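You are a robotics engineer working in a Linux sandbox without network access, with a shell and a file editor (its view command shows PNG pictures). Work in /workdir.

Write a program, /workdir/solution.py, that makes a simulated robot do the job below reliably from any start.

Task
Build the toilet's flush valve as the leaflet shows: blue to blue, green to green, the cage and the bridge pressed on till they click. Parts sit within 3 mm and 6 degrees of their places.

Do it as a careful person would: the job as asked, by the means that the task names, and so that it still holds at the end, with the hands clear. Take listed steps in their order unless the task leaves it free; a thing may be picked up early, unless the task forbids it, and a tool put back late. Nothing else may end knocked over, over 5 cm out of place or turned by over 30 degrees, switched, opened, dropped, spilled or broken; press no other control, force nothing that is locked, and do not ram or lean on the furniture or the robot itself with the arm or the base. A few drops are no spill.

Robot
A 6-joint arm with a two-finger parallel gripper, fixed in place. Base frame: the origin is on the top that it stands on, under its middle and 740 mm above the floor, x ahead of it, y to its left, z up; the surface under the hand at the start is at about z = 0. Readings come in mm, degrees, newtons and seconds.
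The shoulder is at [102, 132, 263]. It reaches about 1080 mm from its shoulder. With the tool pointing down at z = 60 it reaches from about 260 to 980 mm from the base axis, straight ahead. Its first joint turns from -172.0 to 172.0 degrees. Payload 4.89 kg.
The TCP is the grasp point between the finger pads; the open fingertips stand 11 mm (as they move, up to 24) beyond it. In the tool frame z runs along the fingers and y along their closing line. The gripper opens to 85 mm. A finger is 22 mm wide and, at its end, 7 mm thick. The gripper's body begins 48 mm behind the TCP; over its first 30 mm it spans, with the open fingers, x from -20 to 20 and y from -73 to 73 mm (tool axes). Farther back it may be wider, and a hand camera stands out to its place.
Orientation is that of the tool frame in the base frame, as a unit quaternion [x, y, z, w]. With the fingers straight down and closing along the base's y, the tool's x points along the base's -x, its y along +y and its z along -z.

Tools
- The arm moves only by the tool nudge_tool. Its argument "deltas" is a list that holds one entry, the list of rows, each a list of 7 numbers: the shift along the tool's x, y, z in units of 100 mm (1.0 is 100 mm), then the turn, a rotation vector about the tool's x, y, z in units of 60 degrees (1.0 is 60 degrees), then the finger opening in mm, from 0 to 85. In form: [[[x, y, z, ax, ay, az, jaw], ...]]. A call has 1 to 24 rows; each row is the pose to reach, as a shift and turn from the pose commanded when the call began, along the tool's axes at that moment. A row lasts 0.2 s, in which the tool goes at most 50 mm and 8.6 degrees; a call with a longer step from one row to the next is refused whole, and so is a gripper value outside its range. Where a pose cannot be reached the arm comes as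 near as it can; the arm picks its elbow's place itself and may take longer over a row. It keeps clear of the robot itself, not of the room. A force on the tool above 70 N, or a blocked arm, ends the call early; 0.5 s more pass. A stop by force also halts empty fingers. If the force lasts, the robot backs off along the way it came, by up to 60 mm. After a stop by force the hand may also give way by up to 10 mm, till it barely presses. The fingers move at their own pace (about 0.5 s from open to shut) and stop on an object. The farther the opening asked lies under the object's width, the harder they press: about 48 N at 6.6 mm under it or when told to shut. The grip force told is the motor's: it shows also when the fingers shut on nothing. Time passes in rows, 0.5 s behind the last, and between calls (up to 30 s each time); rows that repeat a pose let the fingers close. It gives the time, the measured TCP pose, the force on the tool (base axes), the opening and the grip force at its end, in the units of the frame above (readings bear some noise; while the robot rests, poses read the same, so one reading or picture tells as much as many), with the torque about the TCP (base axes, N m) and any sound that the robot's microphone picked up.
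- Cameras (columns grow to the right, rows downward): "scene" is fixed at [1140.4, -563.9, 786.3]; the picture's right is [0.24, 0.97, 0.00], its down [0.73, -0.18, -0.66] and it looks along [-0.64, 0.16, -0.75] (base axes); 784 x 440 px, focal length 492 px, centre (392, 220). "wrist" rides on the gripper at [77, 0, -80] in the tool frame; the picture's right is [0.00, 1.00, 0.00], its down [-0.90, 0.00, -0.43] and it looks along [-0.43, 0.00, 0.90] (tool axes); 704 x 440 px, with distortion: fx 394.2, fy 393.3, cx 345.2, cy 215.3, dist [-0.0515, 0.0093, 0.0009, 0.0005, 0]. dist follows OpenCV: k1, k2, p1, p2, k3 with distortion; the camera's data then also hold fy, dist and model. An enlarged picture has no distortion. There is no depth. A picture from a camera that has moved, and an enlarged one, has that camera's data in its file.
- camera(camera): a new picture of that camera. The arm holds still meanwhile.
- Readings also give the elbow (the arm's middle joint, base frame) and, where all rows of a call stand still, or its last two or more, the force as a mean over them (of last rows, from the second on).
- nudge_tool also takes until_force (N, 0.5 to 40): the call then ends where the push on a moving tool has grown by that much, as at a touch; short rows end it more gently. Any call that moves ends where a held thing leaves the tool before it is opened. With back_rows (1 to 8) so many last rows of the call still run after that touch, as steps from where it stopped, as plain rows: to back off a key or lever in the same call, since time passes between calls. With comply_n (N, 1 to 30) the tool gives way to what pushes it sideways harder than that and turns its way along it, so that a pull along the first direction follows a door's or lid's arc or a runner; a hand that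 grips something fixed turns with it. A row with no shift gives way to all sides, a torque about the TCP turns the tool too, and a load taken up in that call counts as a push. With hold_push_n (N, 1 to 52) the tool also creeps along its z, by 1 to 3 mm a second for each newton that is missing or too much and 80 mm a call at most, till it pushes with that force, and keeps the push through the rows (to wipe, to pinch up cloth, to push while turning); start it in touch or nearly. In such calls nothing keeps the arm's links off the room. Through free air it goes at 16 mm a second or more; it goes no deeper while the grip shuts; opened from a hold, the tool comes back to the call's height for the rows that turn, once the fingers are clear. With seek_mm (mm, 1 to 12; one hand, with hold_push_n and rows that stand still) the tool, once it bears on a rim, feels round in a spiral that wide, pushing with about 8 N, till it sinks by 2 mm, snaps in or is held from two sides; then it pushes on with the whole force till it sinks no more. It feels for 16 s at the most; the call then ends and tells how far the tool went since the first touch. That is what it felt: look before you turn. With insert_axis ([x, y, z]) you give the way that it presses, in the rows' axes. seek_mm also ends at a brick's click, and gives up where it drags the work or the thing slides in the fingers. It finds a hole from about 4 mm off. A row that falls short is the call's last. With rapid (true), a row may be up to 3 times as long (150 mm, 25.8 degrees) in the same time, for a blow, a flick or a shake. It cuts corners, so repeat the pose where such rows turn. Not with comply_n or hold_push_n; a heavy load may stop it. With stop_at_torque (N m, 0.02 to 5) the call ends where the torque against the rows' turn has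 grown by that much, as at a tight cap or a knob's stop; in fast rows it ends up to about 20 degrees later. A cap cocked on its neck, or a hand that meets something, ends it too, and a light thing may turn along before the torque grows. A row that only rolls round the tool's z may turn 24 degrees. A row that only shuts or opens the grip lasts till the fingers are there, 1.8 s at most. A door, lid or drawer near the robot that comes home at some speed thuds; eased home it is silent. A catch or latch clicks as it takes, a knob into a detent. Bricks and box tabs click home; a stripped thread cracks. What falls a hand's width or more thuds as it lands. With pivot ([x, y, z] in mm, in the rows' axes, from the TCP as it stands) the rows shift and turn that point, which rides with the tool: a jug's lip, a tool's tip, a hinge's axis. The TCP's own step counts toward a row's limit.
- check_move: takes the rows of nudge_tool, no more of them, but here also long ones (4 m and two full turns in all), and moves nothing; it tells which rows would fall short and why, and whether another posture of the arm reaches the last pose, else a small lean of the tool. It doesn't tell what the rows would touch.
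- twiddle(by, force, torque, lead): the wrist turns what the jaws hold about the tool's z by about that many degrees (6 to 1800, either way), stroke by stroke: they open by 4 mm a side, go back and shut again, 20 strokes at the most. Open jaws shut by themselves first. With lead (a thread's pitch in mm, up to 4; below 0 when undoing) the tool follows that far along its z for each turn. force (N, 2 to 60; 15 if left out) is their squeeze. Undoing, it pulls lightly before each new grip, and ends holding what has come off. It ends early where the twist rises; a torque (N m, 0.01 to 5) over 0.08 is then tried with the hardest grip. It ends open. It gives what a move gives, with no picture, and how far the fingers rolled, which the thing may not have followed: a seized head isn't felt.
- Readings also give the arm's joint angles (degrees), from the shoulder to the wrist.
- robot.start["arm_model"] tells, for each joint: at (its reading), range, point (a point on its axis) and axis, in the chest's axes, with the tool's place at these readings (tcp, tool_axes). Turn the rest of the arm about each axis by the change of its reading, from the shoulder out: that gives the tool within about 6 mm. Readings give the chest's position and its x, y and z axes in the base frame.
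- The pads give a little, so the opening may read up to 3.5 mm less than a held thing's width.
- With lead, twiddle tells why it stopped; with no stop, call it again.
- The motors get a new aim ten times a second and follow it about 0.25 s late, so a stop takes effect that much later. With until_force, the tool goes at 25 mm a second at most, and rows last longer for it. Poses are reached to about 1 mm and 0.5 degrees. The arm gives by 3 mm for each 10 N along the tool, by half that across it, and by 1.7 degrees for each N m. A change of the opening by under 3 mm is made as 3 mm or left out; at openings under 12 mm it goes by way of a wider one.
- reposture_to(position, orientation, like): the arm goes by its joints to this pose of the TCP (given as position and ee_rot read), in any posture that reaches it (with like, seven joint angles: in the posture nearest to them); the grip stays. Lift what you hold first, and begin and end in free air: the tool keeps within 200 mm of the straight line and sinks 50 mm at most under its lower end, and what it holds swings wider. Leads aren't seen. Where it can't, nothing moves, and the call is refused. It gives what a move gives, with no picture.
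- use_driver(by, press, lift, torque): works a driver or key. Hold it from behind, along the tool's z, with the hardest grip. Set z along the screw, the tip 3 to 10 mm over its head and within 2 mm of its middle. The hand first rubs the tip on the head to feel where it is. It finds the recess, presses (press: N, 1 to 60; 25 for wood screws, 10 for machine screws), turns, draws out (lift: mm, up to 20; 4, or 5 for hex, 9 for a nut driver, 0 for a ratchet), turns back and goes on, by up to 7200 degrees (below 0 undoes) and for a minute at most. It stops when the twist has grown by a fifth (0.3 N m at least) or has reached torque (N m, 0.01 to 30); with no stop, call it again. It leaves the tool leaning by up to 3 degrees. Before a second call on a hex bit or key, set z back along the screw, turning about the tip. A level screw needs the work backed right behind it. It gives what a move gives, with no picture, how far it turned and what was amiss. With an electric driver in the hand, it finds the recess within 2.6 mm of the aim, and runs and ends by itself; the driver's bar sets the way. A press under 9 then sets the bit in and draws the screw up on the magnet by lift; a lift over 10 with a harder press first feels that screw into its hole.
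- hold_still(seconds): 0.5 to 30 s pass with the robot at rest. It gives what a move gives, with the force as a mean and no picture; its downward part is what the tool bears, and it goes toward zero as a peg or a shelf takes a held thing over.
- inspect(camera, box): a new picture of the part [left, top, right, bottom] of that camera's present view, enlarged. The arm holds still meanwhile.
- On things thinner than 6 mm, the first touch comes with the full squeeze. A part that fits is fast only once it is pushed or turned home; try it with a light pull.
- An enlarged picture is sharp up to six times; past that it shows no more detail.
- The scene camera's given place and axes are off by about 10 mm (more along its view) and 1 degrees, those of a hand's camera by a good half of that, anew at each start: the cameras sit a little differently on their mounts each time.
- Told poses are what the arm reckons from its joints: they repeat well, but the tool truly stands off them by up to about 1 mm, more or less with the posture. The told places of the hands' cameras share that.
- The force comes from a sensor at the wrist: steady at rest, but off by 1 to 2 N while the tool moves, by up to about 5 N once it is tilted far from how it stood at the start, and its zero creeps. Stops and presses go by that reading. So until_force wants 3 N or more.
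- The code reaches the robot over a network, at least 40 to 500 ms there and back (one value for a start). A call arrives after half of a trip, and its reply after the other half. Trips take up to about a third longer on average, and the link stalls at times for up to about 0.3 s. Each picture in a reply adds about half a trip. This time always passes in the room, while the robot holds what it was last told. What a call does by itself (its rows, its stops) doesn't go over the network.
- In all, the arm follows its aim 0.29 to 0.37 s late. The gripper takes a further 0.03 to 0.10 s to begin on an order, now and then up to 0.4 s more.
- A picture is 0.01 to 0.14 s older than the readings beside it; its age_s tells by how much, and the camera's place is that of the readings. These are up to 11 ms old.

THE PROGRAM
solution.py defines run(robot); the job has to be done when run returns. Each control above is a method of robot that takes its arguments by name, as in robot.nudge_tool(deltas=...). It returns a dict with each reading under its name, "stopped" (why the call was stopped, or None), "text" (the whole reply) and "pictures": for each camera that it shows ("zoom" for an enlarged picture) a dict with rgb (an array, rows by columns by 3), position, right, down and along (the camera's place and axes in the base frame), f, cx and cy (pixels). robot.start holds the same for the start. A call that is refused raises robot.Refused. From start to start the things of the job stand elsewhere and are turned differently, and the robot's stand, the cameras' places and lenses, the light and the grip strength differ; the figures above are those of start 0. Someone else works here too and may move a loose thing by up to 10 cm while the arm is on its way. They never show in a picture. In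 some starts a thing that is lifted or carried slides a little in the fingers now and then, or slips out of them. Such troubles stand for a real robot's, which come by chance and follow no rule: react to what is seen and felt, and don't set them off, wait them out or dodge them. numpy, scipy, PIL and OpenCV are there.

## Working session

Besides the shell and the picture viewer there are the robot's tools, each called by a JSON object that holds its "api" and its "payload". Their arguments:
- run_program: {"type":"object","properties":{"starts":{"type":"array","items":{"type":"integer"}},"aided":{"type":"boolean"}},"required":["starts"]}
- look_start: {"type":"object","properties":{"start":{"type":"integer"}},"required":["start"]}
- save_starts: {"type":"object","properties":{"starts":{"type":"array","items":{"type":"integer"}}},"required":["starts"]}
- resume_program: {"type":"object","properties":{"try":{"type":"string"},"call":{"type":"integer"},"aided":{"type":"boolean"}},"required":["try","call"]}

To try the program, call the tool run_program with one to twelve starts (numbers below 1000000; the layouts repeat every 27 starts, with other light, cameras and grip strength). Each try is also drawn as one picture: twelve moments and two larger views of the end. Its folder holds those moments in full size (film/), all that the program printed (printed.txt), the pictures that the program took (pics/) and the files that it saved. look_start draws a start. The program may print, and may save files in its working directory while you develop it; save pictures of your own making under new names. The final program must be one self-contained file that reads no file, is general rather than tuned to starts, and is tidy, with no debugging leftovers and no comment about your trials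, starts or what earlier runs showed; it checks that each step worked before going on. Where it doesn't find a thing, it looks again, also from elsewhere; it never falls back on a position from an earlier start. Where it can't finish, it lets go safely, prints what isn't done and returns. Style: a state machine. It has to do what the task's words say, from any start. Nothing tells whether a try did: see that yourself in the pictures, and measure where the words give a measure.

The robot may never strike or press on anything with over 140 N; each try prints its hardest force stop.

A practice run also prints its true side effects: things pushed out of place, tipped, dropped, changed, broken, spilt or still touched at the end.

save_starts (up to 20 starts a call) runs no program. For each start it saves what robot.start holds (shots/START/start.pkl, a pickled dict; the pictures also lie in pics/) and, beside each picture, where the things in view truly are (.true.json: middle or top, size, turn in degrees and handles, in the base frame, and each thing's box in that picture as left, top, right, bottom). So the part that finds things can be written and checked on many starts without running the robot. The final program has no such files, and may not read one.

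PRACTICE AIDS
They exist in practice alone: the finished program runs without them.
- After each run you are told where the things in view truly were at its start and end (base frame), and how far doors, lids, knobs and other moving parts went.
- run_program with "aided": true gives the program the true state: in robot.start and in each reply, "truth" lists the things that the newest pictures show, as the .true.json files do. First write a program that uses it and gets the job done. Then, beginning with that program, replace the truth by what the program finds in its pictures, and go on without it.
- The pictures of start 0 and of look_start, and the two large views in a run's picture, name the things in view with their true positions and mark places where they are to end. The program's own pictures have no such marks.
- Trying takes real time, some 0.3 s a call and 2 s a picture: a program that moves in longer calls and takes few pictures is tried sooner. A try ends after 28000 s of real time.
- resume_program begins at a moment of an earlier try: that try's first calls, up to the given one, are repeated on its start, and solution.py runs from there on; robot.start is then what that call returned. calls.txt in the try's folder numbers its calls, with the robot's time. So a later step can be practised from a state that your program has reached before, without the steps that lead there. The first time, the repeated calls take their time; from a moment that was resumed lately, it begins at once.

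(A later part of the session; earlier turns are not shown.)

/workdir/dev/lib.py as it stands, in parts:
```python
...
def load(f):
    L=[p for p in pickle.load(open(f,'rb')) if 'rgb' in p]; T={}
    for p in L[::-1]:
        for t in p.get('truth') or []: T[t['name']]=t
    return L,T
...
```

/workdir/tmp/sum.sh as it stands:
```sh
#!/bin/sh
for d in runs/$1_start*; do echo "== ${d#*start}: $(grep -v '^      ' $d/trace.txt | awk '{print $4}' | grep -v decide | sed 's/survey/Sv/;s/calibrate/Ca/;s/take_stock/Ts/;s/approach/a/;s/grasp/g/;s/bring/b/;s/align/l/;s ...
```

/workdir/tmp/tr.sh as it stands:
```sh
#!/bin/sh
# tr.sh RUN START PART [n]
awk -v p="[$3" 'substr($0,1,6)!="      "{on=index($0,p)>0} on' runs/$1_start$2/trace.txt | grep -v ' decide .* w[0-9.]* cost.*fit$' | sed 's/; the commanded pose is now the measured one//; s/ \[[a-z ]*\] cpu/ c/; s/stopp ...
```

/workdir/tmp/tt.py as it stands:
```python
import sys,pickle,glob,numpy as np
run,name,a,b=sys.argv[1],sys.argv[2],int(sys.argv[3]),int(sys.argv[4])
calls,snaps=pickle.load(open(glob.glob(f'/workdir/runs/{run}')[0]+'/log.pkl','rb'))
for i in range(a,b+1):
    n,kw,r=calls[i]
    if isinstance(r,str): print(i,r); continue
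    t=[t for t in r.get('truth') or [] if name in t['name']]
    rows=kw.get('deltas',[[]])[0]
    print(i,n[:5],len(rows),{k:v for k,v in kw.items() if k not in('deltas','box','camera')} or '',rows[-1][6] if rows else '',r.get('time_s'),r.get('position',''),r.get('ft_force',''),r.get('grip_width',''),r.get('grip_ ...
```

{"api": "run_program", "payload": {"starts": [12,14,15,17,18,19,40,34,28,43,37,31], "aided": true}}

```text
start 12: the program ran to its end; ended at 455 s after 157 calls; force stops 0; side effects: none; picture: runs/019_start12/film.png
truly, at the start (base frame, mm): flush valve base middle [320.0, -551.0, 63.0], turned -152.0 degrees; valve seal middle [284.0, -270.0, 9.0], turned 86.0 degrees; overflow tube middle [389.0, -276.0, 43.0], turned -94.0 degrees; blue float middle [250.0, -825.0, 18.0], turned -90.0 degrees; green float middle [250.0, -745.0, 18.0], turned -90.0 degrees; large flush button middle [348.0, -743.0, 22.0], turned -93.0 degrees; small flush button middle [377.0, -809.0, 22.0], turned -66.0 degrees; valve cage middle [335.0, -366.0, 33.0], turned -50.0 degrees; button bridge middle [326.0, -921.0, 27.0], turned 14.0 degrees; valve body tray middle [317.0, -317.0, 9.0], turned -94.0 degrees; flush valve leaflet middle [586.0, -556.0, 133.0], turned -90.0 degrees
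truly, at the end (base frame, mm): flush valve base middle [379.0, -542.0, 63.0], turned -156.0 degrees; valve seal middle [379.0, -543.0, 35.0], turned 179.0 degrees; overflow tube middle [379.0, -543.0, 64.0], turned -133.0 degrees; blue float middle [433.0, -519.0, 54.0], turned 18.0 degrees; green float middle [326.0, -566.0, 80.0], turned -34.0 degrees; large flush button middle [398.0, -534.0, 134.0], turned -88.0 degrees; small flush button middle [362.0, -550.0, 134.0], turned -88.0 degrees; valve cage middle [379.0, -542.0, 61.0], turned 114.0 degrees; button bridge middle [379.0, -542.0, 122.0], turned -156.0 degrees; flush valve leaflet middle [586.0, -556.0, 133.0], turned -90.0 degrees; valve top tray middle [325.0, -785.0, 11.0], turned -90.0 degrees; valve body tray middle [317.0, -317.0, 9.0], turned -94.0 degrees
The valve is built.

start 14: the program ran to its end; ended at 400 s after 142 calls; force stops 1, the hardest at 70 N; side effects: none; picture: runs/019_start14/film.png
truly, at the start (base frame, mm): flush valve base middle [241.0, -554.0, 63.0], turned 37.0 degrees; valve seal middle [303.0, -253.0, 9.0], turned -7.0 degrees; overflow tube middle [379.0, -266.0, 43.0], turned -90.0 degrees; blue float middle [247.0, -775.0, 18.0], turned 96.0 degrees; green float middle [331.0, -741.0, 18.0], turned -89.0 degrees; large flush button middle [307.0, -846.0, 26.0], turned -89.0 degrees; small flush button middle [264.0, -720.0, 22.0], turned -114.0 degrees; valve cage middle [332.0, -373.0, 33.0], turned 102.0 degrees; button bridge middle [180.0, -845.0, 32.0], turned 167.0 degrees; flush valve leaflet middle [576.0, -452.0, 133.0], turned -93.0 degrees; thread tape reel middle [462.0, 7.0, 23.0], turned -90.0 degrees; thread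 tape reel middle [460.0, 10.0, 8.0], turned -90.0 degrees; valve body tray middle [309.0, -311.0, 9.0], turned -90.0 degrees
truly, at the end (base frame, mm): flush valve base middle [241.0, -554.0, 63.0], turned 37.0 degrees; blue float middle [195.0, -589.0, 54.0], turned 95.0 degrees; green float middle [288.0, -519.0, 80.0], turned -85.0 degrees; large flush button middle [225.0, -566.0, 134.0], turned -101.0 degrees; small flush button middle [258.0, -542.0, 134.0], turned -117.0 degrees; valve cage middle [241.0, -554.0, 61.0], turned -53.0 degrees; button bridge middle [241.0, -554.0, 122.0], turned 37.0 degrees; valve body tray middle [309.0, -311.0, 9.0], turned -90.0 degrees; valve top tray middle [311.0, -785.0, 11.0], turned -89.0 degrees; flush valve leaflet middle [576.0, -452.0, 133.0], turned -93.0 degrees
The valve is built.

start 15: the program ran to its end; ended at 374 s after 144 calls; force stops 0; side effects: none; picture: runs/019_start15/film.png
truly, at the start (base frame, mm): flush valve base middle [234.0, -552.0, 63.0], turned 122.0 degrees; valve seal middle [201.0, -359.0, 9.0], turned -90.0 degrees; overflow tube middle [211.0, -275.0, 42.0], turned -104.0 degrees; blue float middle [275.0, -729.0, 18.0], turned 129.0 degrees; green float middle [198.0, -780.0, 18.0], turned 65.0 degrees; large flush button middle [255.0, -854.0, 26.0], turned -88.0 degrees; small flush button middle [211.0, -730.0, 22.0], turned -28.0 degrees; valve cage middle [280.0, -353.0, 33.0], turned 133.0 degrees; button bridge middle [312.0, -903.0, 32.0], turned 89.0 degrees; valve top tray middle [259.0, -794.0, 11.0], turned -88.0 degrees; flush valve leaflet middle [524.0, -537.0, 133.0], turned -93.0 degrees; valve body tray middle [251.0,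 -315.0, 9.0], turned -90.0 degrees
truly, at the end (base frame, mm): flush valve base middle [234.0, -552.0, 63.0], turned 122.0 degrees; valve seal middle [234.0, -553.0, 35.0], turned -114.0 degrees; overflow tube middle [234.0, -552.0, 64.0], turned -138.0 degrees; blue float middle [265.0, -601.0, 54.0], turned 166.0 degrees; green float middle [203.0, -503.0, 80.0], turned 106.0 degrees; large flush button middle [244.0, -569.0, 134.0], turned -81.0 degrees; small flush button middle [224.0, -535.0, 134.0], turned -25.0 degrees; valve cage middle [234.0, -552.0, 61.0], turned 13.0 degrees; button bridge middle [234.0, -552.0, 122.0], turned 122.0 degrees; valve body tray middle [252.0, -315.0, 9.0], turned -90.0 degrees; flush valve leaflet middle [524.0, -537.0, 133.0], turned -93.0 degrees; valve top tray middle [259.0, -794.0, 11.0], turned -88.0 degrees
The valve is built.

start 17: the program ran to its end; ended at 413 s after 151 calls; force stops 0; side effects: none; picture: runs/019_start17/film.png
truly, at the start (base frame, mm): flush valve base middle [265.0, -535.0, 63.0], turned 17.0 degrees; valve seal middle [271.0, -273.0, 9.0], turned 107.0 degrees; overflow tube middle [395.0, -270.0, 43.0], turned -90.0 degrees; blue float middle [250.0, -825.0, 18.0], turned -90.0 degrees; green float middle [250.0, -745.0, 18.0], turned -90.0 degrees; large flush button middle [310.0, -760.0, 22.0], turned 89.0 degrees; small flush button middle [356.0, -783.0, 22.0], turned -89.0 degrees; valve cage middle [346.0, -380.0, 33.0], turned -63.0 degrees; button bridge middle [376.0, -693.0, 29.0], turned 19.0 degrees; valve top tray middle [325.0, -785.0, 11.0], turned -90.0 degrees; flush valve leaflet middle [580.0, -659.0, 133.0], turned -89.0 degrees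; valve body tray middle [325.0, -315.0, 9.0], turned -90.0 degrees
truly, at the end (base frame, mm): flush valve base middle [265.0, -535.0, 63.0], turned 17.0 degrees; valve seal middle [264.0, -535.0, 35.0], turned 167.0 degrees; overflow tube middle [265.0, -536.0, 64.0], turned -110.0 degrees; blue float middle [209.0, -552.0, 54.0], turned -131.0 degrees; green float middle [321.0, -519.0, 80.0], turned -79.0 degrees; large flush button middle [246.0, -541.0, 134.0], turned 85.0 degrees; small flush button middle [284.0, -529.0, 134.0], turned -110.0 degrees; valve cage middle [265.0, -535.0, 61.0], turned -98.0 degrees; button bridge middle [265.0, -535.0, 122.0], turned 17.0 degrees; valve body tray middle [325.0, -315.0, 9.0], turned -90.0 degrees; valve top tray middle [325.0, -785.0, 11.0], turned -90.0 degrees; flush valve leaflet middle [580.0, -659.0, 133.0], turned -89.0 degrees
The valve is built.

start 18: the program ran to its end; ended at 422 s after 160 calls; force stops 0; side effects: none; picture: runs/019_start18/film.png
truly, at the start (base frame, mm): flush valve base middle [236.0, -545.0, 63.0], turned -92.0 degrees; valve seal middle [278.0, -267.0, 9.0], turned 88.0 degrees; overflow tube middle [387.0, -266.0, 42.0], turned -63.0 degrees; blue float middle [250.0, -825.0, 18.0], turned -90.0 degrees; green float middle [250.0, -745.0, 18.0], turned -90.0 degrees; large flush button middle [392.0, -847.0, 22.0], turned 80.0 degrees; small flush button middle [292.0, -717.0, 22.0], turned 178.0 degrees; valve cage middle [277.0, -197.0, 32.0], turned 170.0 degrees; button bridge middle [414.0, -641.0, 28.0], turned 80.0 degrees; valve body tray middle [308.0, -263.0, 9.0], turned -98.0 degrees; flush valve leaflet middle [575.0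, -564.0, 133.0], turned -90.0 degrees; thread tape reel middle [462.0, 7.0, 23.0], turned -90.0 degrees; thread tape reel middle [460.0, 10.0, 8.0], turned -90.0 degrees
truly, at the end (base frame, mm): flush valve base middle [233.0, -545.0, 63.0], turned -94.0 degrees; blue float middle [237.0, -487.0, 54.0], turned -82.0 degrees; green float middle [229.0, -603.0, 80.0], turned -72.0 degrees; large flush button middle [235.0, -526.0, 134.0], turned 66.0 degrees; small flush button middle [231.0, -565.0, 134.0], turned 131.0 degrees; valve cage middle [233.0, -545.0, 61.0], turned -39.0 degrees; button bridge middle [233.0, -545.0, 122.0], turned -94.0 degrees; valve top tray middle [325.0, -785.0, 11.0], turned -90.0 degrees; flush valve leaflet middle [575.0, -564.0, 133.0], turned -90.0 degrees; valve body tray middle [308.0, -263.0, 9.0], turned -98.0 degrees
The valve is built.

start 19: the program ran to its end; ended at 504 s after 171 calls; force stops 0; side effects: none; picture: runs/019_start19/film.png
truly, at the start (base frame, mm): flush valve base middle [302.0, -537.0, 63.0], turned 148.0 degrees; valve seal middle [248.0, -335.0, 9.0], turned 19.0 degrees; overflow tube middle [320.0, -246.0, 43.0], turned -99.0 degrees; blue float middle [325.0, -724.0, 18.0], turned 20.0 degrees; green float middle [247.0, -756.0, 18.0], turned 13.0 degrees; large flush button middle [297.0, -835.0, 26.0], turned -95.0 degrees; small flush button middle [351.0, -838.0, 22.0], turned -144.0 degrees; valve cage middle [239.0, -243.0, 33.0], turned 22.0 degrees; button bridge middle [349.0, -939.0, 18.0], turned 177.0 degrees
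truly, at the end (base frame, mm): flush valve base middle [302.0, -537.0, 63.0], turned 148.0 degrees; valve seal middle [303.0, -537.0, 35.0], turned -31.0 degrees; overflow tube middle [303.0, -537.0, 64.0], turned -121.0 degrees; blue float middle [352.0, -567.0, 54.0], turned -10.0 degrees; green float middle [253.0, -506.0, 80.0], turned 7.0 degrees; large flush button middle [320.0, -547.0, 134.0], turned -96.0 degrees; small flush button middle [285.0, -527.0, 134.0], turned 176.0 degrees; valve cage middle [302.0, -537.0, 61.0], turned -146.0 degrees; button bridge middle [302.0, -537.0, 122.0], turned 148.0 degrees; flush valve leaflet middle [578.0, -536.0, 133.0], turned -89.0 degrees; valve body tray middle [244.0, -280.0, 9.0], turned -99.0 degrees; valve top tray middle [307.0, -776.0, 11.0], turned -95.0 degrees
The valve is built.

start 40: the program ran to its end; ended at 623 s after 191 calls; force stops 0; side effects: none; picture: runs/019_start40/film.png
truly, at the start (base frame, mm): flush valve base middle [427.0, -353.0, 63.0], turned 85.0 degrees; valve seal middle [249.0, -306.0, 9.0], turned -82.0 degrees; overflow tube middle [147.0, -337.0, 42.0], turned 136.0 degrees; blue float middle [725.0, -350.0, 18.0], turned 0.0 degrees; green float middle [645.0, -350.0, 18.0], turned 0.0 degrees; large flush button middle [750.0, -194.0, 22.0], turned 163.0 degrees; small flush button middle [642.0, -288.0, 22.0], turned -129.0 degrees; valve cage middle [222.0, -240.0, 47.0], turned 9.0 degrees; button bridge middle [838.0, -213.0, 18.0], turned -82.0 degrees; valve top tray middle [685.0, -275.0, 11.0], turned 0.0 degrees; flush valve leaflet middle [450.0, -30.0, 133.0], turned 0.0 degrees
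truly, at the end (base frame, mm): flush valve base middle [427.0, -353.0, 63.0], turned 85.0 degrees; valve seal middle [427.0, -353.0, 35.0], turned 147.0 degrees; overflow tube middle [427.0, -353.0, 64.0], turned 117.0 degrees; blue float middle [488.0, -218.0, 14.0], turned -19.0 degrees; green float middle [645.0, -350.0, 18.0], turned 0.0 degrees; large flush button middle [750.0, -194.0, 22.0], turned 163.0 degrees; small flush button middle [642.0, -288.0, 22.0], turned -129.0 degrees; valve cage middle [427.0, -353.0, 61.0], turned -7.0 degrees; button bridge middle [838.0, -213.0, 18.0], turned -82.0 degrees; flush valve leaflet middle [462.0, -39.0, 133.0], turned 1.0 degrees; valve top tray middle [685.0, -275.0, 11.0], turned 0.0 degrees; valve body tray middle [182.0, -307.0, 9.0], turned 9.0 degrees
Not done: the blue float is not fitted; the green float is not fitted; the bridge is not fitted; the blue button is not fitted; the green button is not fitted

start 34: the program ran to its end; ended at 543 s after 161 calls; force stops 0; side effects: none; picture: runs/019_start34/film.png
truly, at the start (base frame, mm): flush valve base middle [280.0, -524.0, 63.0], turned 4.0 degrees; valve seal middle [254.0, -373.0, 9.0], turned -86.0 degrees; overflow tube middle [314.0, -257.0, 42.0], turned -57.0 degrees; blue float middle [257.0, -800.0, 18.0], turned 127.0 degrees; green float middle [322.0, -740.0, 18.0], turned -20.0 degrees; large flush button middle [315.0, -837.0, 26.0], turned -91.0 degrees; small flush button middle [390.0, -790.0, 22.0], turned -172.0 degrees; valve cage middle [364.0, -370.0, 47.0], turned -86.0 degrees; button bridge middle [493.0, -821.0, 27.0], turned -160.0 degrees; valve body tray middle [300.0, -325.0, 9.0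], turned -86.0 degrees; flush valve leaflet middle [572.0, -534.0, 133.0], turned -90.0 degrees
truly, at the end (base frame, mm): flush valve base middle [280.0, -524.0, 63.0], turned 4.0 degrees; valve seal middle [280.0, -525.0, 35.0], turned -87.0 degrees; overflow tube middle [279.0, -524.0, 64.0], turned -57.0 degrees; blue float middle [221.0, -528.0, 54.0], turned 133.0 degrees; green float middle [337.0, -521.0, 80.0], turned -80.0 degrees; large flush button middle [315.0, -837.0, 26.0], turned -91.0 degrees; small flush button middle [390.0, -790.0, 22.0], turned -172.0 degrees; valve cage middle [280.0, -524.0, 61.0], turned -94.0 degrees; button bridge middle [578.0, -865.0, 18.0], turned -155.0 degrees; valve top tray middle [321.0, -777.0, 11.0], turned -91.0 degrees; tap grease tub middle [480.0, -1110.0, 20.0], turned -110.0 degrees; flush valve leaflet middle [572.0, -534.0, 133.0], turned -90.0 degrees; pillowcase middle [922.0, -888.0, 140.0], its own corners [[1067.0, -1114.0, 141.0], [1063.0, -691.0, 140.0], [791.0, -672.0, 140.0], [794.0, -1094.0, 140.0]], 100% lying open; ironing board middle [920.0, -850.0, -301.0], turned 90.0 degrees
Not done: the bridge is not fitted; the blue button is not fitted; the green button is not fitted

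start 28: the program ran to its end; ended at 412 s after 139 calls; force stops 0; side effects: none; picture: runs/019_start28/film.png
truly, at the start (base frame, mm): flush valve base middle [145.0, -541.0, 63.0], turned -91.0 degrees; valve seal middle [171.0, -359.0, 9.0], turned -90.0 degrees; overflow tube middle [222.0, -257.0, 42.0], turned -151.0 degrees; blue float middle [150.0, -825.0, 18.0], turned -90.0 degrees; green float middle [201.0, -737.0, 18.0], turned -133.0 degrees; large flush button middle [220.0, -845.0, 26.0], turned -90.0 degrees; small flush button middle [297.0, -834.0, 22.0], turned -8.0 degrees; valve cage middle [296.0, -333.0, 33.0], turned 37.0 degrees; button bridge middle [296.0, -697.0, 31.0], turned -100.0 degrees; flush valve leaflet middle [477.0, -485.0, 133.0], turned -90.0 degrees; valve body tray middle [221.0, -314.0, 9.0], turned -90.0 degrees; thread tape reel middle [362.0, 7.0, 23.0], turned -90.0 degrees; thread tape reel middle [360.0, 10.0, 8.0], turned -90.0 degrees
truly, at the end (base frame, mm): flush valve base middle [145.0, -541.0, 63.0], turned -91.0 degrees; valve seal middle [145.0, -541.0, 35.0], turned -154.0 degrees; overflow tube middle [145.0, -540.0, 64.0], turned -175.0 degrees; blue float middle [146.0, -482.0, 54.0], turned -13.0 degrees; green float middle [145.0, -598.0, 80.0], turned -125.0 degrees; large flush button middle [145.0, -521.0, 134.0], turned -99.0 degrees; small flush button middle [145.0, -560.0, 134.0], turned -14.0 degrees; valve cage middle [145.0, -541.0, 61.0], turned -14.0 degrees; button bridge middle [145.0, -541.0, 122.0], turned -90.0 degrees; valve top tray middle [225.0, -785.0, 11.0], turned -90.0 degrees; valve body tray middle [221.0, -314.0, 9.0], turned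 -90.0 degrees; flush valve leaflet middle [477.0, -485.0, 133.0], turned -90.0 degrees
The valve is built.

start 43: the program ran to its end; ended at 466 s after 157 calls; force stops 0; side effects: none; picture: runs/019_start43/film.png
truly, at the start (base frame, mm): flush valve base middle [235.0, -500.0, 63.0], turned -90.0 degrees; valve seal middle [217.0, -265.0, 9.0], turned 81.0 degrees; overflow tube middle [295.0, -198.0, 42.0], turned 145.0 degrees; blue float middle [200.0, -775.0, 18.0], turned -90.0 degrees; green float middle [209.0, -722.0, 18.0], turned 179.0 degrees; large flush button middle [294.0, -675.0, 22.0], turned 121.0 degrees; small flush button middle [305.0, -759.0, 22.0], turned -124.0 degrees; valve cage middle [355.0, -333.0, 33.0], turned -179.0 degrees; button bridge middle [96.0, -616.0, 19.0], turned -90.0 degrees; flush valve leaflet middle [533.0, -481.0, 133.0], turned -90.0 degrees; valve body tray middle [275.0, -265.0, 9.0], turned -90.0 degrees; valve top tray middle [275.0, -735.0, 11.0], turned -90.0 degrees
truly, at the end (base frame, mm): flush valve base middle [235.0, -500.0, 63.0], turned -90.0 degrees; valve seal middle [235.0, -500.0, 35.0], turned 65.0 degrees; overflow tube middle [236.0, -500.0, 64.0], turned 125.0 degrees; blue float middle [235.0, -442.0, 54.0], turned -121.0 degrees; green float middle [235.0, -557.0, 80.0], turned 124.0 degrees; large flush button middle [235.0, -479.0, 134.0], turned 111.0 degrees; small flush button middle [236.0, -520.0, 134.0], turned -159.0 degrees; valve cage middle [235.0, -500.0, 61.0], turned 0.0 degrees; button bridge middle [235.0, -500.0, 122.0], turned -90.0 degrees; valve top tray middle [275.0, -735.0, 11.0], turned -90.0 degrees; flush valve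 leaflet middle [533.0, -481.0, 133.0], turned -90.0 degrees; valve body tray middle [275.0, -265.0, 9.0], turned -90.0 degrees
The valve is built.

start 37: the program ran to its end; ended at 365 s after 141 calls; force stops 0; side effects: none; picture: runs/019_start37/film.png
truly, at the start (base frame, mm): flush valve base middle [228.0, -453.0, 63.0], turned 14.0 degrees; valve seal middle [213.0, -220.0, 9.0], turned -8.0 degrees; overflow tube middle [333.0, -195.0, 43.0], turned -101.0 degrees; blue float middle [200.0, -725.0, 18.0], turned -90.0 degrees; green float middle [202.0, -668.0, 18.0], turned 14.0 degrees; large flush button middle [326.0, -654.0, 22.0], turned -96.0 degrees; small flush button middle [341.0, -698.0, 22.0], turned 22.0 degrees; valve cage middle [316.0, -267.0, 33.0], turned 84.0 degrees; button bridge middle [405.0, -773.0, 32.0], turned 155.0 degrees; flush valve leaflet middle [527.0, -358.0, 133.0], turned -90.0 degrees; valve body tray middle [256.0, -226.0, 9.0], turned -101.0 degrees; thread tape reel middle [412.0, 107.0, 23.0], turned -90.0 degrees; thread tape reel middle [410.0, 110.0, 8.0], turned -90.0 degrees
truly, at the end (base frame, mm): flush valve base middle [228.0, -453.0, 63.0], turned 14.0 degrees; valve seal middle [229.0, -453.0, 35.0], turned 6.0 degrees; overflow tube middle [229.0, -452.0, 64.0], turned -145.0 degrees; blue float middle [173.0, -466.0, 54.0], turned -130.0 degrees; green float middle [285.0, -439.0, 80.0], turned 27.0 degrees; large flush button middle [209.0, -457.0, 134.0], turned -97.0 degrees; small flush button middle [247.0, -448.0, 134.0], turned -18.0 degrees; valve cage middle [228.0, -453.0, 61.0], turned -112.0 degrees; button bridge middle [228.0, -453.0, 122.0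], turned 14.0 degrees; flush valve leaflet middle [527.0, -358.0, 133.0], turned -90.0 degrees; valve body tray middle [256.0, -226.0, 9.0], turned -101.0 degrees; valve top tray middle [275.0, -685.0, 11.0], turned -90.0 degrees
The valve is built.

start 31: the program ran to its end; ended at 499 s after 184 calls; force stops 0; side effects: none; picture: runs/019_start31/film.png
truly, at the start (base frame, mm): flush valve base middle [532.0, -438.0, 63.0], turned -122.0 degrees; valve seal middle [736.0, -682.0, 9.0], turned 54.0 degrees; overflow tube middle [760.0, -612.0, 42.0], turned -41.0 degrees; blue float middle [371.0, -230.0, 18.0], turned 135.0 degrees; green float middle [407.0, -317.0, 18.0], turned 72.0 degrees; large flush button middle [245.0, -321.0, 22.0], turned 60.0 degrees; small flush button middle [341.0, -339.0, 22.0], turned -110.0 degrees; valve cage middle [640.0, -614.0, 33.0], turned 8.0 degrees; button bridge middle [323.0, -432.0, 31.0], turned -42.0 degrees; pillowcase middle [-148.0, -660.0, 140.0], its own corners [[-410.0, -603.0, 141.0], [-109.0, -899.0, 140.0], [97.0, -720.0, 140.0], [-204.0, -424.0, 140.0]], 100% lying open; ironing board middle [-120.0, -686.0, -301.0], turned -45.0 degrees; flush valve leaflet middle [340.0, -650.0, 133.0], turned 135.0 degrees; iron heat dial middle [71.0, -962.0, 218.0], turned to 0.0 degrees (shut 0.0, open 270.0); iron middle [82.0, -951.0, 215.0], turned -135.0 degrees
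truly, at the end (base frame, mm): flush valve base middle [532.0, -438.0, 63.0], turned -122.0 degrees; valve seal middle [532.0, -438.0, 35.0], turned 13.0 degrees; overflow tube middle [532.0, -437.0, 64.0], turned -66.0 degrees; blue float middle [563.0, -388.0, 54.0], turned 128.0 degrees; green float middle [502.0, -487.0, 80.0], turned 59.0 degrees; large flush button middle [542.0, -421.0, 134.0], turned 81.0 degrees; small flush button middle [521.0, -454.0, 134.0], turned -107.0 degrees; valve cage middle [532.0, -438.0, 61.0], turned -135.0 degrees; button bridge middle [532.0, -438.0, 122.0], turned -122.0 degrees; flush valve leaflet middle [340.0, -650.0, 133.0], turned 135.0 degrees; valve top tray middle [347.0, -311.0, 11.0], turned 135.0 degrees; valve body tray middle [679.0, -643.0, 9.0], turned 135.0 degrees
truly, parts that move: iron heat dial turns from 0 (shut) to 270 (open) degrees: 0 at the start, 0 to 0 on the way, 0 at the end
The valve is built.
```

```bash
cd /workdir; mkdir -p keep/src019; cp dev/src/* keep/src019/; tmp/sum.sh 019
```

```text
== 12: Sv Ca Ts a g b l S b l l i r c | + + + + a g b l i r + + + finish 
      track base share0.83 LOST
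== 14: Sv Ca Ts shove + + + + + + + + finish 
== 15: Sv Ca Ts + + a g b l l i stuck l i r p c | + + + + + finish 
== 17: Sv Ca Ts + + a g b l i r + + + + + + finish 
== 18: Sv Ca Ts + + + + + + + a g b l i stuck l i stuck r b l i stuck l i r c p c | finish 
== 19: Sv Ca Ts a g b l b l i r + + + + + a g recover a + + a g b l i stuck l i stuck r c | finish 
== 28: Sv Ca Ts + + + + + + + + finish 
== 31: Sv Ca Sv Ca Ts a g b l b l i recover b l i recover b l i r + + a g b l i r + + + + + + finish 
== 34: Sv Ca Ts + + + + + a shove shove shove shove shove shove shove shove give_up finish 
== 37: Sv Ca Ts + + + + + + + + finish 
== 40: Sv Ca Ts a g b l i r a g recover a + + + a g b l i r a g b l i r a g b l i r a g b l i r a g b l i r a g b l i r a g b l i r a g b l i r give_up finish 
== 43: Sv Ca Ts + + + + + a g b l i r + + + finish 
```

```bash
cd /workdir; tmp/tr.sh 019 40 "blue float" 34 | cut -c1-130; echo; tmp/tr.sh 019 34 "bridge" 16 | cut -c1-130; echo; grep -n "70 N\|above\|blocked" -B3 -A3 runs/019_start14/trace.txt | cut -c1-170 | head -20
```

```text
 284.1 #94 v24 tick_off c0 at [445.2, -329.8, 194.0] w34.6
 284.1 #94 v24 decide c13 at [445.2, -329.8, 194.0] w34.6 cost66 lean0 open59 
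 300.8 #96 v25 approach c1 at [725.5, -350.8, 124.3] w59.2 cost65 lean0 open59 
      track blue float share1.00 [-0.1, -0.1, -0.1] mark0.78
 313.7 #100 v25 grasp c0 at [724.4, -350.6, 130.4] w38.1
 313.7 #100 v25 decide c0 at [724.4, -350.6, 130.4] w38.1 cost65 lean0 open59 
 316.8 #101 v25 bring c0 at [487.1, -217.6, 169.9] w38.1 cost55 lean0 open45 
 316.8 #102 v26 align c0 at [487.3, -218.2, 169.8] w38.1 cost9 lean0 open45 
      held [-0.6, 0.1, -0.1] [0.1, 0.1, -0.0] share0.98 mark0.78
 326.0 #104 v26 insert c0 at [487.5, -218.8, 25.2] w38.1
 330.6 #106 v26 release c0 at [487.6, -218.6, 125.6] w44.8
 330.6 #106 v26 decide c11 at [487.6, -218.6, 125.6] w44.8 cost62 lean0 open59 
 344.8 #108 v27 approach c1 at [488.0, -218.7, 123.4] w58.9 cost62 lean0 open59 
      track blue float share1.00 [0.2, -0.6, 0.4] mark0.80 fresh
 357.6 #112 v27 grasp c0 at [487.3, -217.6, 129.8] w37.1
 357.6 #112 v27 decide c0 at [487.3, -217.6, 129.8] w37.1 cost62 lean0 open59 
 359.7 #113 v27 bring c0 at [487.9, -218.1, 171.1] w37.1 cost53 lean0 open45 
 359.7 #114 v28 align c0 at [488.2, -218.9, 171.1] w37.1 cost9 lean0 open45 
      held [0.3, 0.0, 0.2] [0.1, 0.1, -0.0] share0.98 mark0.73
 368.9 #116 v28 insert c0 at [488.1, -218.1, 24.7] w37.1
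 372.8 #118 v28 release c0 at [487.7, -217.6, 126.5] w45.1
 372.8 #118 v28 decide c10 at [487.7, -217.6, 126.5] w45.1 cost60 lean0 open59 
 384.7 #120 v29 approach c1 at [487.9, -218.2, 124.3] w59.2 cost60 lean0 open59 
      track blue float share1.00 [0.5, -0.6, 0.2] mark0.82 fresh
 398.1 #124 v29 grasp c0 at [487.9, -217.8, 132.6] w36.5
 398.1 #124 v29 decide c0 at [487.9, -217.8, 132.6] w36.5 cost60 lean0 open59 
 400.0 #125 v29 bring c0 at [487.7, -217.8, 173.6] w36.5 cost51 lean0 open45 
 400.0 #126 v30 align c0 at [488.0, -218.5, 173.4] w36.5 cost9 lean0 open45 
      held [0.7, -0.0, 0.2] [0.1, -0.1, 0.0] share0.98 mark0.69
 409.1 #128 v30 insert c0 at [488.4, -218.2, 27.6] w36.5
 413.3 #130 v30 release c0 at [488.1, -217.8, 127.0] w45.4
 413.3 #130 v30 decide c9 at [488.1, -217.8, 127.0] w45.4 cost60 lean0 open59 
 424.4 #132 v31 approach c1 at [488.2, -218.6, 123.5] w59.5 cost60 lean0 open59 
      track blue float share1.00 [0.3, -0.9, 0.1] mark0.83 fresh

 262.9 #93 v28 tick_off c0 at [346.7, -519.4, 209.1] w44.8
 262.9 #93 v28 decide c7 at [346.7, -519.4, 209.1] w44.8 cost37 lean5 open70 
 279.6 #96 v29 approach c2 at [489.8, -820.7, 125.0] w70.7 cost37 lean5 open70 
      track bridge share1.00 [86.5, -45.7, -14.7] mark0.80 fresh
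 279.6 #96 v29 decide c23 at [489.8, -820.7, 125.0] w70.7
 339.4 #105 v30 shove c5 at [517.7, -845.6, 130.5] w0.0
      track bridge share1.00 [0.2, 0.2, 1.0] mark0.75
 362.5 #112 v31 shove c4 at [518.4, -845.5, 130.2] w0.0
      track bridge share1.00 [-22.9, 6.0, 0.6] mark0.82 fresh
 398.5 #121 v32 shove c5 at [517.9, -846.2, 130.1] w0.0
      track bridge share1.00 [-23.5, 5.8, -0.1] mark0.76 fresh
 421.2 #128 v33 shove c4 at [518.7, -845.8, 130.4] w0.0
      track bridge share1.00 [-22.4, 6.4, 0.3] mark0.83 fresh
 457.3 #137 v34 shove c5 at [518.1, -845.7, 130.1] w0.0
      track bridge share1.00 [-24.0, 5.9, -0.8] mark0.76 fresh
 480.3 #144 v35 shove c5 at [518.7, -846.3, 130.0] w0.0

18-      held [-0.9, 0.1, 0.8] [0.0, 1.6, 0.2] share0.73 mark0.82
19-      track base share0.50 [-0.1, -0.1, -0.0] mark0.75 fresh
20-  96.5 #26 v9 insert [seal] cpu0 at [258.7, -557.0, 61.1] w13.2
21:      #26 stopped in row 6: the force on the tool passed its limit at 70 N (the readings are from af | None F[0.3, 0.4, -0.2]
22- 101.4 #29 v10 release [seal] cpu0 at [258.8, -556.8, 170.4] w21.6
23-      under share0.48 mark0.74
24- 101.4 #29 v10 decide [seal] cpu0 at [258.8, -556.8, 170.4] w21.6 cost18 lean1 open21.2 fit
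```

```bash
cd /workdir; cat dev/src/50_arm.py; cat tmp/why.py
```

```text
# ---------------------------------------------------------------- the arm

SHOULDER = np.array([60.0, 0.0, 263.0])
UPPER_ARM, FOREARM, OFFSET, LINK, HAND = 425, 392, 134, 100, 242
HOUSING = Shape().turned(ANY, [(60, 0), (60, 219)])  # of the shoulder; it swings out sideways
LOWEST_JOINTS = np.array([-106, -45, 22, -55, 30, -170])
HIGHEST_JOINTS = np.array([160, 105, 156, 262, 150, 170])


def joints_of(pose):
    """Pan, lift, elbow, pitch, bend and roll for a pose of the tool, or None if the arm is too short."""
    z = pose[:3, 2]
    wrist = pose[:3, 3] - HAND * z - SHOULDER
    pan = np.arctan2(wrist[1], wrist[0]) - np.arcsin(OFFSET / max(OFFSET, np.hypot(*wrist[:2])))
    out, side = np.array([np.cos(pan), np.sin(pan), 0]), np.array([-np.sin(pan), np.cos(pan), 0])
    link = unit([-z[2] * side[1], z[2] * side[0], z @ out])
    ahead, up = wrist @ out - LINK * link @ out, wrist[2] - LINK * link[2]
    cosine = (ahead ** 2 + up ** 2 - UPPER_ARM ** 2 - FOREARM ** 2) / (2 * UPPER_ARM * FOREARM)
    if abs(cosine) > 1:
        return None
    elbow = np.arccos(cosine)
    lift = np.arctan2(ahead, up) - np.arctan2(FOREARM * np.sin(elbow), UPPER_ARM + FOREARM * cosine)
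    pitch = lift + elbow + np.arctan2(link[2], link @ out)
    roll = np.arctan2(pose[:3, 1] @ link, -pose[:3, 0] @ link)
    return np.degrees([pan, lift, elbow, pitch, np.arccos(z @ side), roll])


def posture_for(pose):
    """The joints for a pose if the arm takes it without meeting itself or a joint's end, else None."""
    joints = joints_of(pose)
    if joints is None or norm((pose[:3, 3] - SHOULDER)[:2]) < 240:
        return None
    return joints if (joints > LOWEST_JOINTS).all() and (joints < HIGHEST_JOINTS).all() else None


def arm_at(joints):
    """The tool's pose, and the arm's links as (one end, other end, radius), the upper arm first."""
    pan, lift, elbow, pitch, bend, roll = np.radians(joints)
    out, side = np.array([np.cos(pan), np.sin(pan), 0]), np.array([-np.sin(pan), np.cos(pan), 0])
    link = np.cos(pitch - lift - elbow) * out + np.sin(pitch - lift - elbow) * Z
    z = np.cos(bend) * side + np.sin(bend) * np.cross(side, link)
    x = -np.cos(roll) * link - np.sin(roll) * np.cross(z, link)
    middle = SHOULDER + UPPER_ARM * (np.sin(lift) * out + np.cos(lift) * Z)
    end = middle + FOREARM * (np.sin(lift + elbow) * out + np.cos(lift + elbow) * Z)
    corner = end + OFFSET * side
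    wrist = corner + LINK * link
    pose = np.eye(4)
    pose[:3] = np.column_stack([x, np.cross(z, x), z, wrist + HAND * z])
    return pose, [(SHOULDER + 138 * side, middle + 138 * side, 54), (middle + 150 * side, middle, 60), (middle, end, 46),
                  (end - 15 * side, corner, 44), (corner - 20 * link, wrist, 44), (wrist - 20 * z, wrist + 60 * z, 43)]


def drawn_in(pan, roll):
    """A posture with the hand high and near the robot."""
    return np.array([np.clip(pan, -88, 140), -8, 108, 100, 90, np.clip(roll, -150, 150)])


BOWL = np.array([(np.sin(down) * np.cos(round_), np.sin(down) * np.sin(round_), -np.cos(down))
                 for down in spread(0, np.pi / 2, 0.4) for round_ in spread(0, 2 * np.pi, 0.4 / (np.sin(down) + 0.1))[1:]])


def underside(links):
    """Points on the lower side of the links."""
    return np.vstack([(a + np.outer(spread(0, 1, 25 / norm(b - a)), b - a))[:, None] + r * BOWL
                      for a, b, r in links]).reshape(-1, 3)


@cache
def hand_points(opening):
    """Points on the fingers' ends, and on the rest of the hand."""
    skin = hand_shape(opening).skin
    ends = skin[:, 2] > tip_of(opening) - 36
    return skin[ends], skin[~ends][::3]


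class Terrain:
    """A map of how high the things reach. What is above it can come down and go up again freely."""

    def __init__(self, things, centre, reach, cell, margins):
        self.corner, self.cell, self.margins = np.asarray(centre)[:2] - reach, cell, margins
        self.count = int(2 * reach / cell)
        heights = np.zeros((self.count, self.count), np.float32)
        for thing in things:
            points = carry(thing.pose, thing.shape.skin)
            np.maximum.at(heights, self.cells(points), points[:, 2])
        heights[[0, -1]] = heights[:, [0, -1]] = 0
        heights = cv2.morphologyEx(heights, cv2.MORPH_CLOSE, np.ones((int(4 / cell) | 1,) * 2, np.uint8))
        self.maps = []
        for margin in margins:
            steps = np.arange(-int(margin / cell), int(margin / cell) + 1) * cell
            self.maps.append(cv2.dilate(heights, (np.hypot(steps, steps[:, None]) <= margin).astype(np.uint8)))

    def cells(self, points):
        return tuple(np.clip((points[:, :2] - self.corner) / self.cell, 0, self.count - 1).astype(int).T)

    def room(self, points, headroom=None):
        """The widest margin that the points keep sideways and, unless a headroom is given, above the map."""
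        cells, room = self.cells(points), 0
        for margin, heights in zip(self.margins, self.maps):
            if (points[:, 2] - heights[cells]).min() < (headroom or margin):
                break
            room = margin
        return room


def near_terrain(things, centre):
    return Terrain(things, centre, 130, 1, (1.5, 2.3, 3.2, 4.5, 6, 9))


class Surroundings(Terrain):
    """The map of the whole bench, and the room that the shoulder has as the arm pans away from the base."""

    def __init__(self, bench, without=None):
        super().__init__([thing for thing in bench.scenery if thing is not without], (300, 0), 1250, 4, (4.1, 8.1, 16.1, 32.1))
        self.pans, tall = np.arange(-120, 170, 3), np.zeros((1, 3))
        if bench.leaflet.pose is not None:
            tall = carry(bench.leaflet.pose, bench.leaflet.shape.skin[::5])
            tall = tall[(tall[:, 2] > 170) & (norm(tall - SHOULDER) < 300)]
        gaps = [HOUSING.gap(carry(inverse(frame(SHOULDER, pan * Z) @ frame(turn=-90 * X)), tall)) for pan in self.pans]
        x, y, _ = (bench.views[0].told[:3, 3] if bench.base.pose is None else bench.base.middle) - SHOULDER
        home = np.abs(self.pans - np.degrees(np.arctan2(y, x))).argmin()
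        self.gaps = np.array([min(gaps[min(home, k):max(home, k) + 1] + [50]) for k in range(len(gaps))])

    def shoulder_room(self, pan):
        return np.interp(pan, self.pans, self.gaps)
exec(open('/workdir/dev/lib.py').read())
def why(b,p,q=np.array([0,0,100,100,90,0.]),most=181):
    P=Planner(b,p,q); print(p.name,p.middle,'r',round(norm(p.middle[:2]-(60,0))),'tilt',round(angle(p.pose[:3,2],Z)),'axis.out',round(p.pose[:3,2]@unit(p.middle-SHOULDER*X),2))
    wo,wi=P.near(p.middle),near_terrain(P.others+[p],p.middle); R={}
    for form,holds in itertools.product(forms_of(p,squared(p,P.others)),holds_of(p)):
        t=form@holds[0].closing
        if lean_of(t)>=STEEPEST or abs(t[2,1])>=.6 or lean_of(holds[0].pose)>most: continue
        c=R.setdefault((int(round(lean_of(holds[0].pose))),int(round(lean_of(t)/15)*15)),Counter())
        for h in holds:
            t=form@h.closing; j=posture_for(t)
            if not h.fits: continue
            if j is None:
                k=joints_of(t); c['far' if k is None else 'lim%d'%np.argmax((k<LOWEST_JOINTS)|(k>HIGHEST_JOINTS))]+=1; continue
            room,o=P.finger_room(t,h.width,wo,wi)
            c['room' if not room else 'reach' if P.reach_cost(t,o,60)[0]==NEVER else 'deliv' if P.delivery(h,90).cost==NEVER else 'OK' if P.delivery(h,90).fitting else 'park']+=1
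    print('  ',*[f'{k}{dict(c)}'.replace("'",'').replace(': ','') for k,c in sorted(R.items()) if c][-40:])
if __name__=='__main__':
    R=Run(sys.argv[1]); k=int(sys.argv[2]); b=R.bench(k); why(b,b.parts[0])
    cv2.imwrite('tmp/o.png',crop(R.views[k],[b.parts[0]],b.parts[0].middle,60,4,b.scenery,500))
```

```bash
cd /workdir; tmp/tr.sh 019 14 "seal" 24 | cut -c1-130; python3 tmp/tt.py 019_start14 "seal" 22 30 | cut -c1-200; python3 - <<'E'
import pickle
c,s=pickle.load(open('/workdir/runs/019_start14/log.pkl','rb'))
print(c[26][2]['text'][:700]); print([ [round(x,3) for x in r] for r in c[26][1]['deltas'][0]])
E
python3 tmp/tt.py 019_start34 "bridge" 96 112 | cut -c1-200; python3 tmp/why.py 019_start34 30
```

```text
   0.0 #1 v0 survey c3 at [547.3, -226.6, 259.5] w85.3
  21.9 #8 v3 calibrate c4 at [253.9, -531.1, 265.6] w85.3
  33.4 #12 v5 take_stock c19 at [298.5, -332.1, 255.7] w85.3
  33.4 #12 v5 decide c4 at [298.5, -332.1, 255.7] w85.3
  61.1 #14 v6 shove c4 at [318.6, -263.9, 188.4] w85.3
      track tray share0.79 [-0.4, 2.9, -10.5] mark0.82
      track seal share1.00 [-0.3, 0.4, -0.2] mark0.83
  61.1 #14 v6 decide c2 at [318.6, -263.9, 188.4] w85.3 cost59 lean0 open27.2 
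  68.6 #16 v7 approach c1 at [316.6, -241.2, 128.9] w27.5 cost51 lean0 open27.2 
      track seal share1.00 [0.0, -0.0, -0.3] mark0.84
  81.7 #20 v7 grasp c0 at [314.4, -239.7, 131.3] w13.2
  81.7 #20 v7 decide c0 at [314.4, -239.7, 131.3] w13.2 cost51 lean0 open27.2 
  86.4 #21 v7 bring c0 at [257.5, -556.5, 172.6] w13.2 cost22 lean0 open21.2 fit
  93.8 #24 v8 align c0 at [257.9, -556.0, 69.8] w13.2 cost19 lean2 open21.2 fit
      held [1.3, -0.3, -1.1] [-0.6, -2.3, -0.5] share0.74 mark0.78
      track base share0.83 [-0.0, -0.1, 0.0] mark0.74 fresh
  93.8 #25 v9 align c0 at [257.5, -555.5, 69.7] w13.2 cost18 lean1 open21.2 fit
      held [-0.9, 0.1, 0.8] [0.0, 1.6, 0.2] share0.73 mark0.82
      track base share0.50 [-0.1, -0.1, -0.0] mark0.75 fresh
  96.5 #26 v9 insert c0 at [258.7, -557.0, 61.1] w13.2
      #26 row 6: the force on the tool passed its limit at 70 N (the readings are from af | None F[0.3, 0.4, -0.2]
 101.4 #29 v10 release c0 at [258.8, -556.8, 170.4] w21.6
      under share0.48 mark0.74
 103.8 #31 v11 check c0 at [242.7, -556.2, 157.2] w21.6
22 inspe 0   None       | [240.0, -554.0, 151.0] y-65.0 t0
23 nudge 21 {'until_force': 7} 8.2 92.2 [257.8, -555.9, 84.3] [-0.5, 0.0, -0.4] 13.2 22.2   | [241.0, -553.0, 62.0] y-64.0 t2
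24 nudge 4 {'until_force': 7} 8.2 93.8 [257.9, -556.0, 69.8] [0.1, 0.0, -0.6] 13.2 22.1   | [241.0, -553.0, 47.0] y-64.0 t2
25 inspe 0   None       | [241.0, -553.0, 47.0] y-64.0 t2
26 nudge 6 {'until_force': 12} 8.2 96.5 [258.7, -557.0, 61.1] [0.3, 0.4, -0.2] 13.2 21.5 stopped in row 6: the force on the tool   | [242.0, -554.0, 39.0] y-65.0 t1
27 inspe 0   None       | [241.0, -554.0, 39.0] y-65.0 t1
28 nudge 3  21.2 98.7 [258.5, -557.1, 61.1] [-0.3, 0.2, -0.8] 21.6 0.0   | [242.0, -554.0, 35.0] y-63.0 t0
29 nudge 9  21.2 101.4 [258.8, -556.8, 170.4] [-0.4, 0.5, -0.8] 21.6 0.1   | [242.0, -554.0, 35.0] y-63.0 t0
30 nudge 7  21.2 103.8 [243.0, -556.6, 157.5] [0.1, 0.1, -0.1] 21.6 0.2   | [242.0, -554.0, 35.0] y-63.0 t0
time_s: 96.5
position: [258.7, -557.0, 61.1]
ee_rot: [0.755, 0.656, 0.008, -0.001]
ft_force: [0.3, 0.4, -0.2]
torque: [-0.04, -0.03, 0.02]
grip_width: 13.2
grip_force: 21.5
joint angles: [-83.8, 34.2, 0.0, 108.2, 141.8, 89.3, 14.3]
elbow: [93.0, -235.8, 615.1]
joints allow a turn about the tool's z of: [160.0, -190.0]
chest position: [0.0, 0.0, 263.1]
chest axes: [[1.0, 0.0, 0.0], [0.0, 1.0, 0.0], [0.0, 0.0, 1.0]]
stops so far: 1, the hardest at 70 N
stopped in row 6: the force on the tool passed its limit at 70 N (the readings are from after the stop); the commanded pose is now the measured one
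[[-0.004, 0.001, 0.007, 0.001, -0.025, 0.003, 8.2], [-0.004, 0.001, 0.007, 0.001, -0.025, 0.003, 8.2], [-0.005, 0.001, 0.042, 0.001, -0.025, 0.003, 8.2], [-0.006, 0.001, 0.077, 0.001, -0.025, 0.003, 8.2], [-0.008, 0.0, 0.112, 0.001, -0.025, 0.003, 8.2], [-0.008, 0.0, 0.112, 0.001, -0.025, 0.003, 8.2]]
96 inspe 0   None       | [578.0, -865.0, 18.0] y-155.0 t0
97 nudge 21  70.0 310.6 [500.0, -825.8, 173.3] [-0.4, -0.3, -1.0] 70.7 0.2   | [578.0, -865.0, 18.0] y-155.0 t0
98 nudge 5  70.0 312.7 [500.7, -823.9, 181.7] [-1.7, 0.3, -2.0] 70.7 0.1   | [578.0, -865.0, 18.0] y-155.0 t0
99 inspe 0   None       | [578.0, -865.0, 18.0] y-155.0 t0
100 nudge 21  0.0 323.1 [497.3, -834.9, 144.6] [-0.5, 0.7, -1.1] 0.0 39.2   | [578.0, -865.0, 18.0] y-155.0 t0
101 nudge 10  0.0 326.3 [495.3, -839.8, 130.4] [-1.8, 0.8, -1.2] 0.0 38.0   | [578.0, -865.0, 18.0] y-155.0 t0
102 nudge 21 {'until_force': 7} 0.0 331.7 [495.3, -840.0, 43.3] [-1.1, 0.5, -1.2] 0.0 38.6   | [578.0, -865.0, 18.0] y-155.0 t0
103 nudge 4 {'until_force': 7} 0.0 333.6 [495.5, -839.9, 29.3] [-1.1, 1.3, -1.3] 0.0 38.5   | [578.0, -865.0, 18.0] y-155.0 t0
104 nudge 10 {'until_force': 3.5} 0.0 336.7 [518.4, -845.6, 29.1] [-2.1, 0.8, -1.4] 0.0 38.4   | [578.0, -865.0, 18.0] y-155.0 t0
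105 nudge 8  0.0 339.4 [517.7, -845.6, 130.5] [-1.9, 1.0, -2.6] 0.0 38.9   | [578.0, -865.0, 18.0] y-155.0 t0
106 nudge 7  0.0 342.1 [540.7, -837.3, 191.7] [-0.9, 1.0, -1.8] 0.0 38.6   | [578.0, -865.0, 18.0] y-155.0 t0
107 inspe 0   None       | [578.0, -865.0, 18.0] y-155.0 t0
108 nudge 7  0.0 349.5 [496.0, -839.3, 130.2] [-0.7, 1.3, -0.4] 0.0 38.4   | [578.0, -865.0, 18.0] y-155.0 t0
109 nudge 21 {'until_force': 7} 0.0 354.8 [495.8, -840.1, 44.1] [-0.9, 0.9, -1.2] 0.0 38.8   | [578.0, -865.0, 18.0] y-155.0 t0
110 nudge 4 {'until_force': 7} 0.0 356.6 [495.7, -839.8, 29.1] [-1.3, 0.7, -1.4] 0.0 39.1   | [578.0, -865.0, 18.0] y-155.0 t0
111 nudge 10 {'until_force': 3.5} 0.0 359.7 [518.4, -845.5, 29.1] [-1.5, 1.5, -1.8] 0.0 38.8   | [578.0, -865.0, 18.0] y-155.0 t0
112 nudge 8  0.0 362.5 [518.4, -845.5, 130.2] [-1.0, 1.0, -1.8] 0.0 38.8   | [578.0, -865.0, 18.0] y-155.0 t0
bridge [ 600.43 -872.25   18.49] r 1026 tilt 0 axis.out 0.01
   (0, 0){far378} (8, 15){far864} (16, 15){far892} (24, 30){far826, lim286, reach12, lim512} (32, 30){far674, lim282, reach72, room2, lim574} (45, 45){far514, reach127, room1, lim258, lim5128} (58, 60){far442, reach132, room2, lim210, lim5134} (70, 75){far374, reach104, lim250, lim5104}
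```

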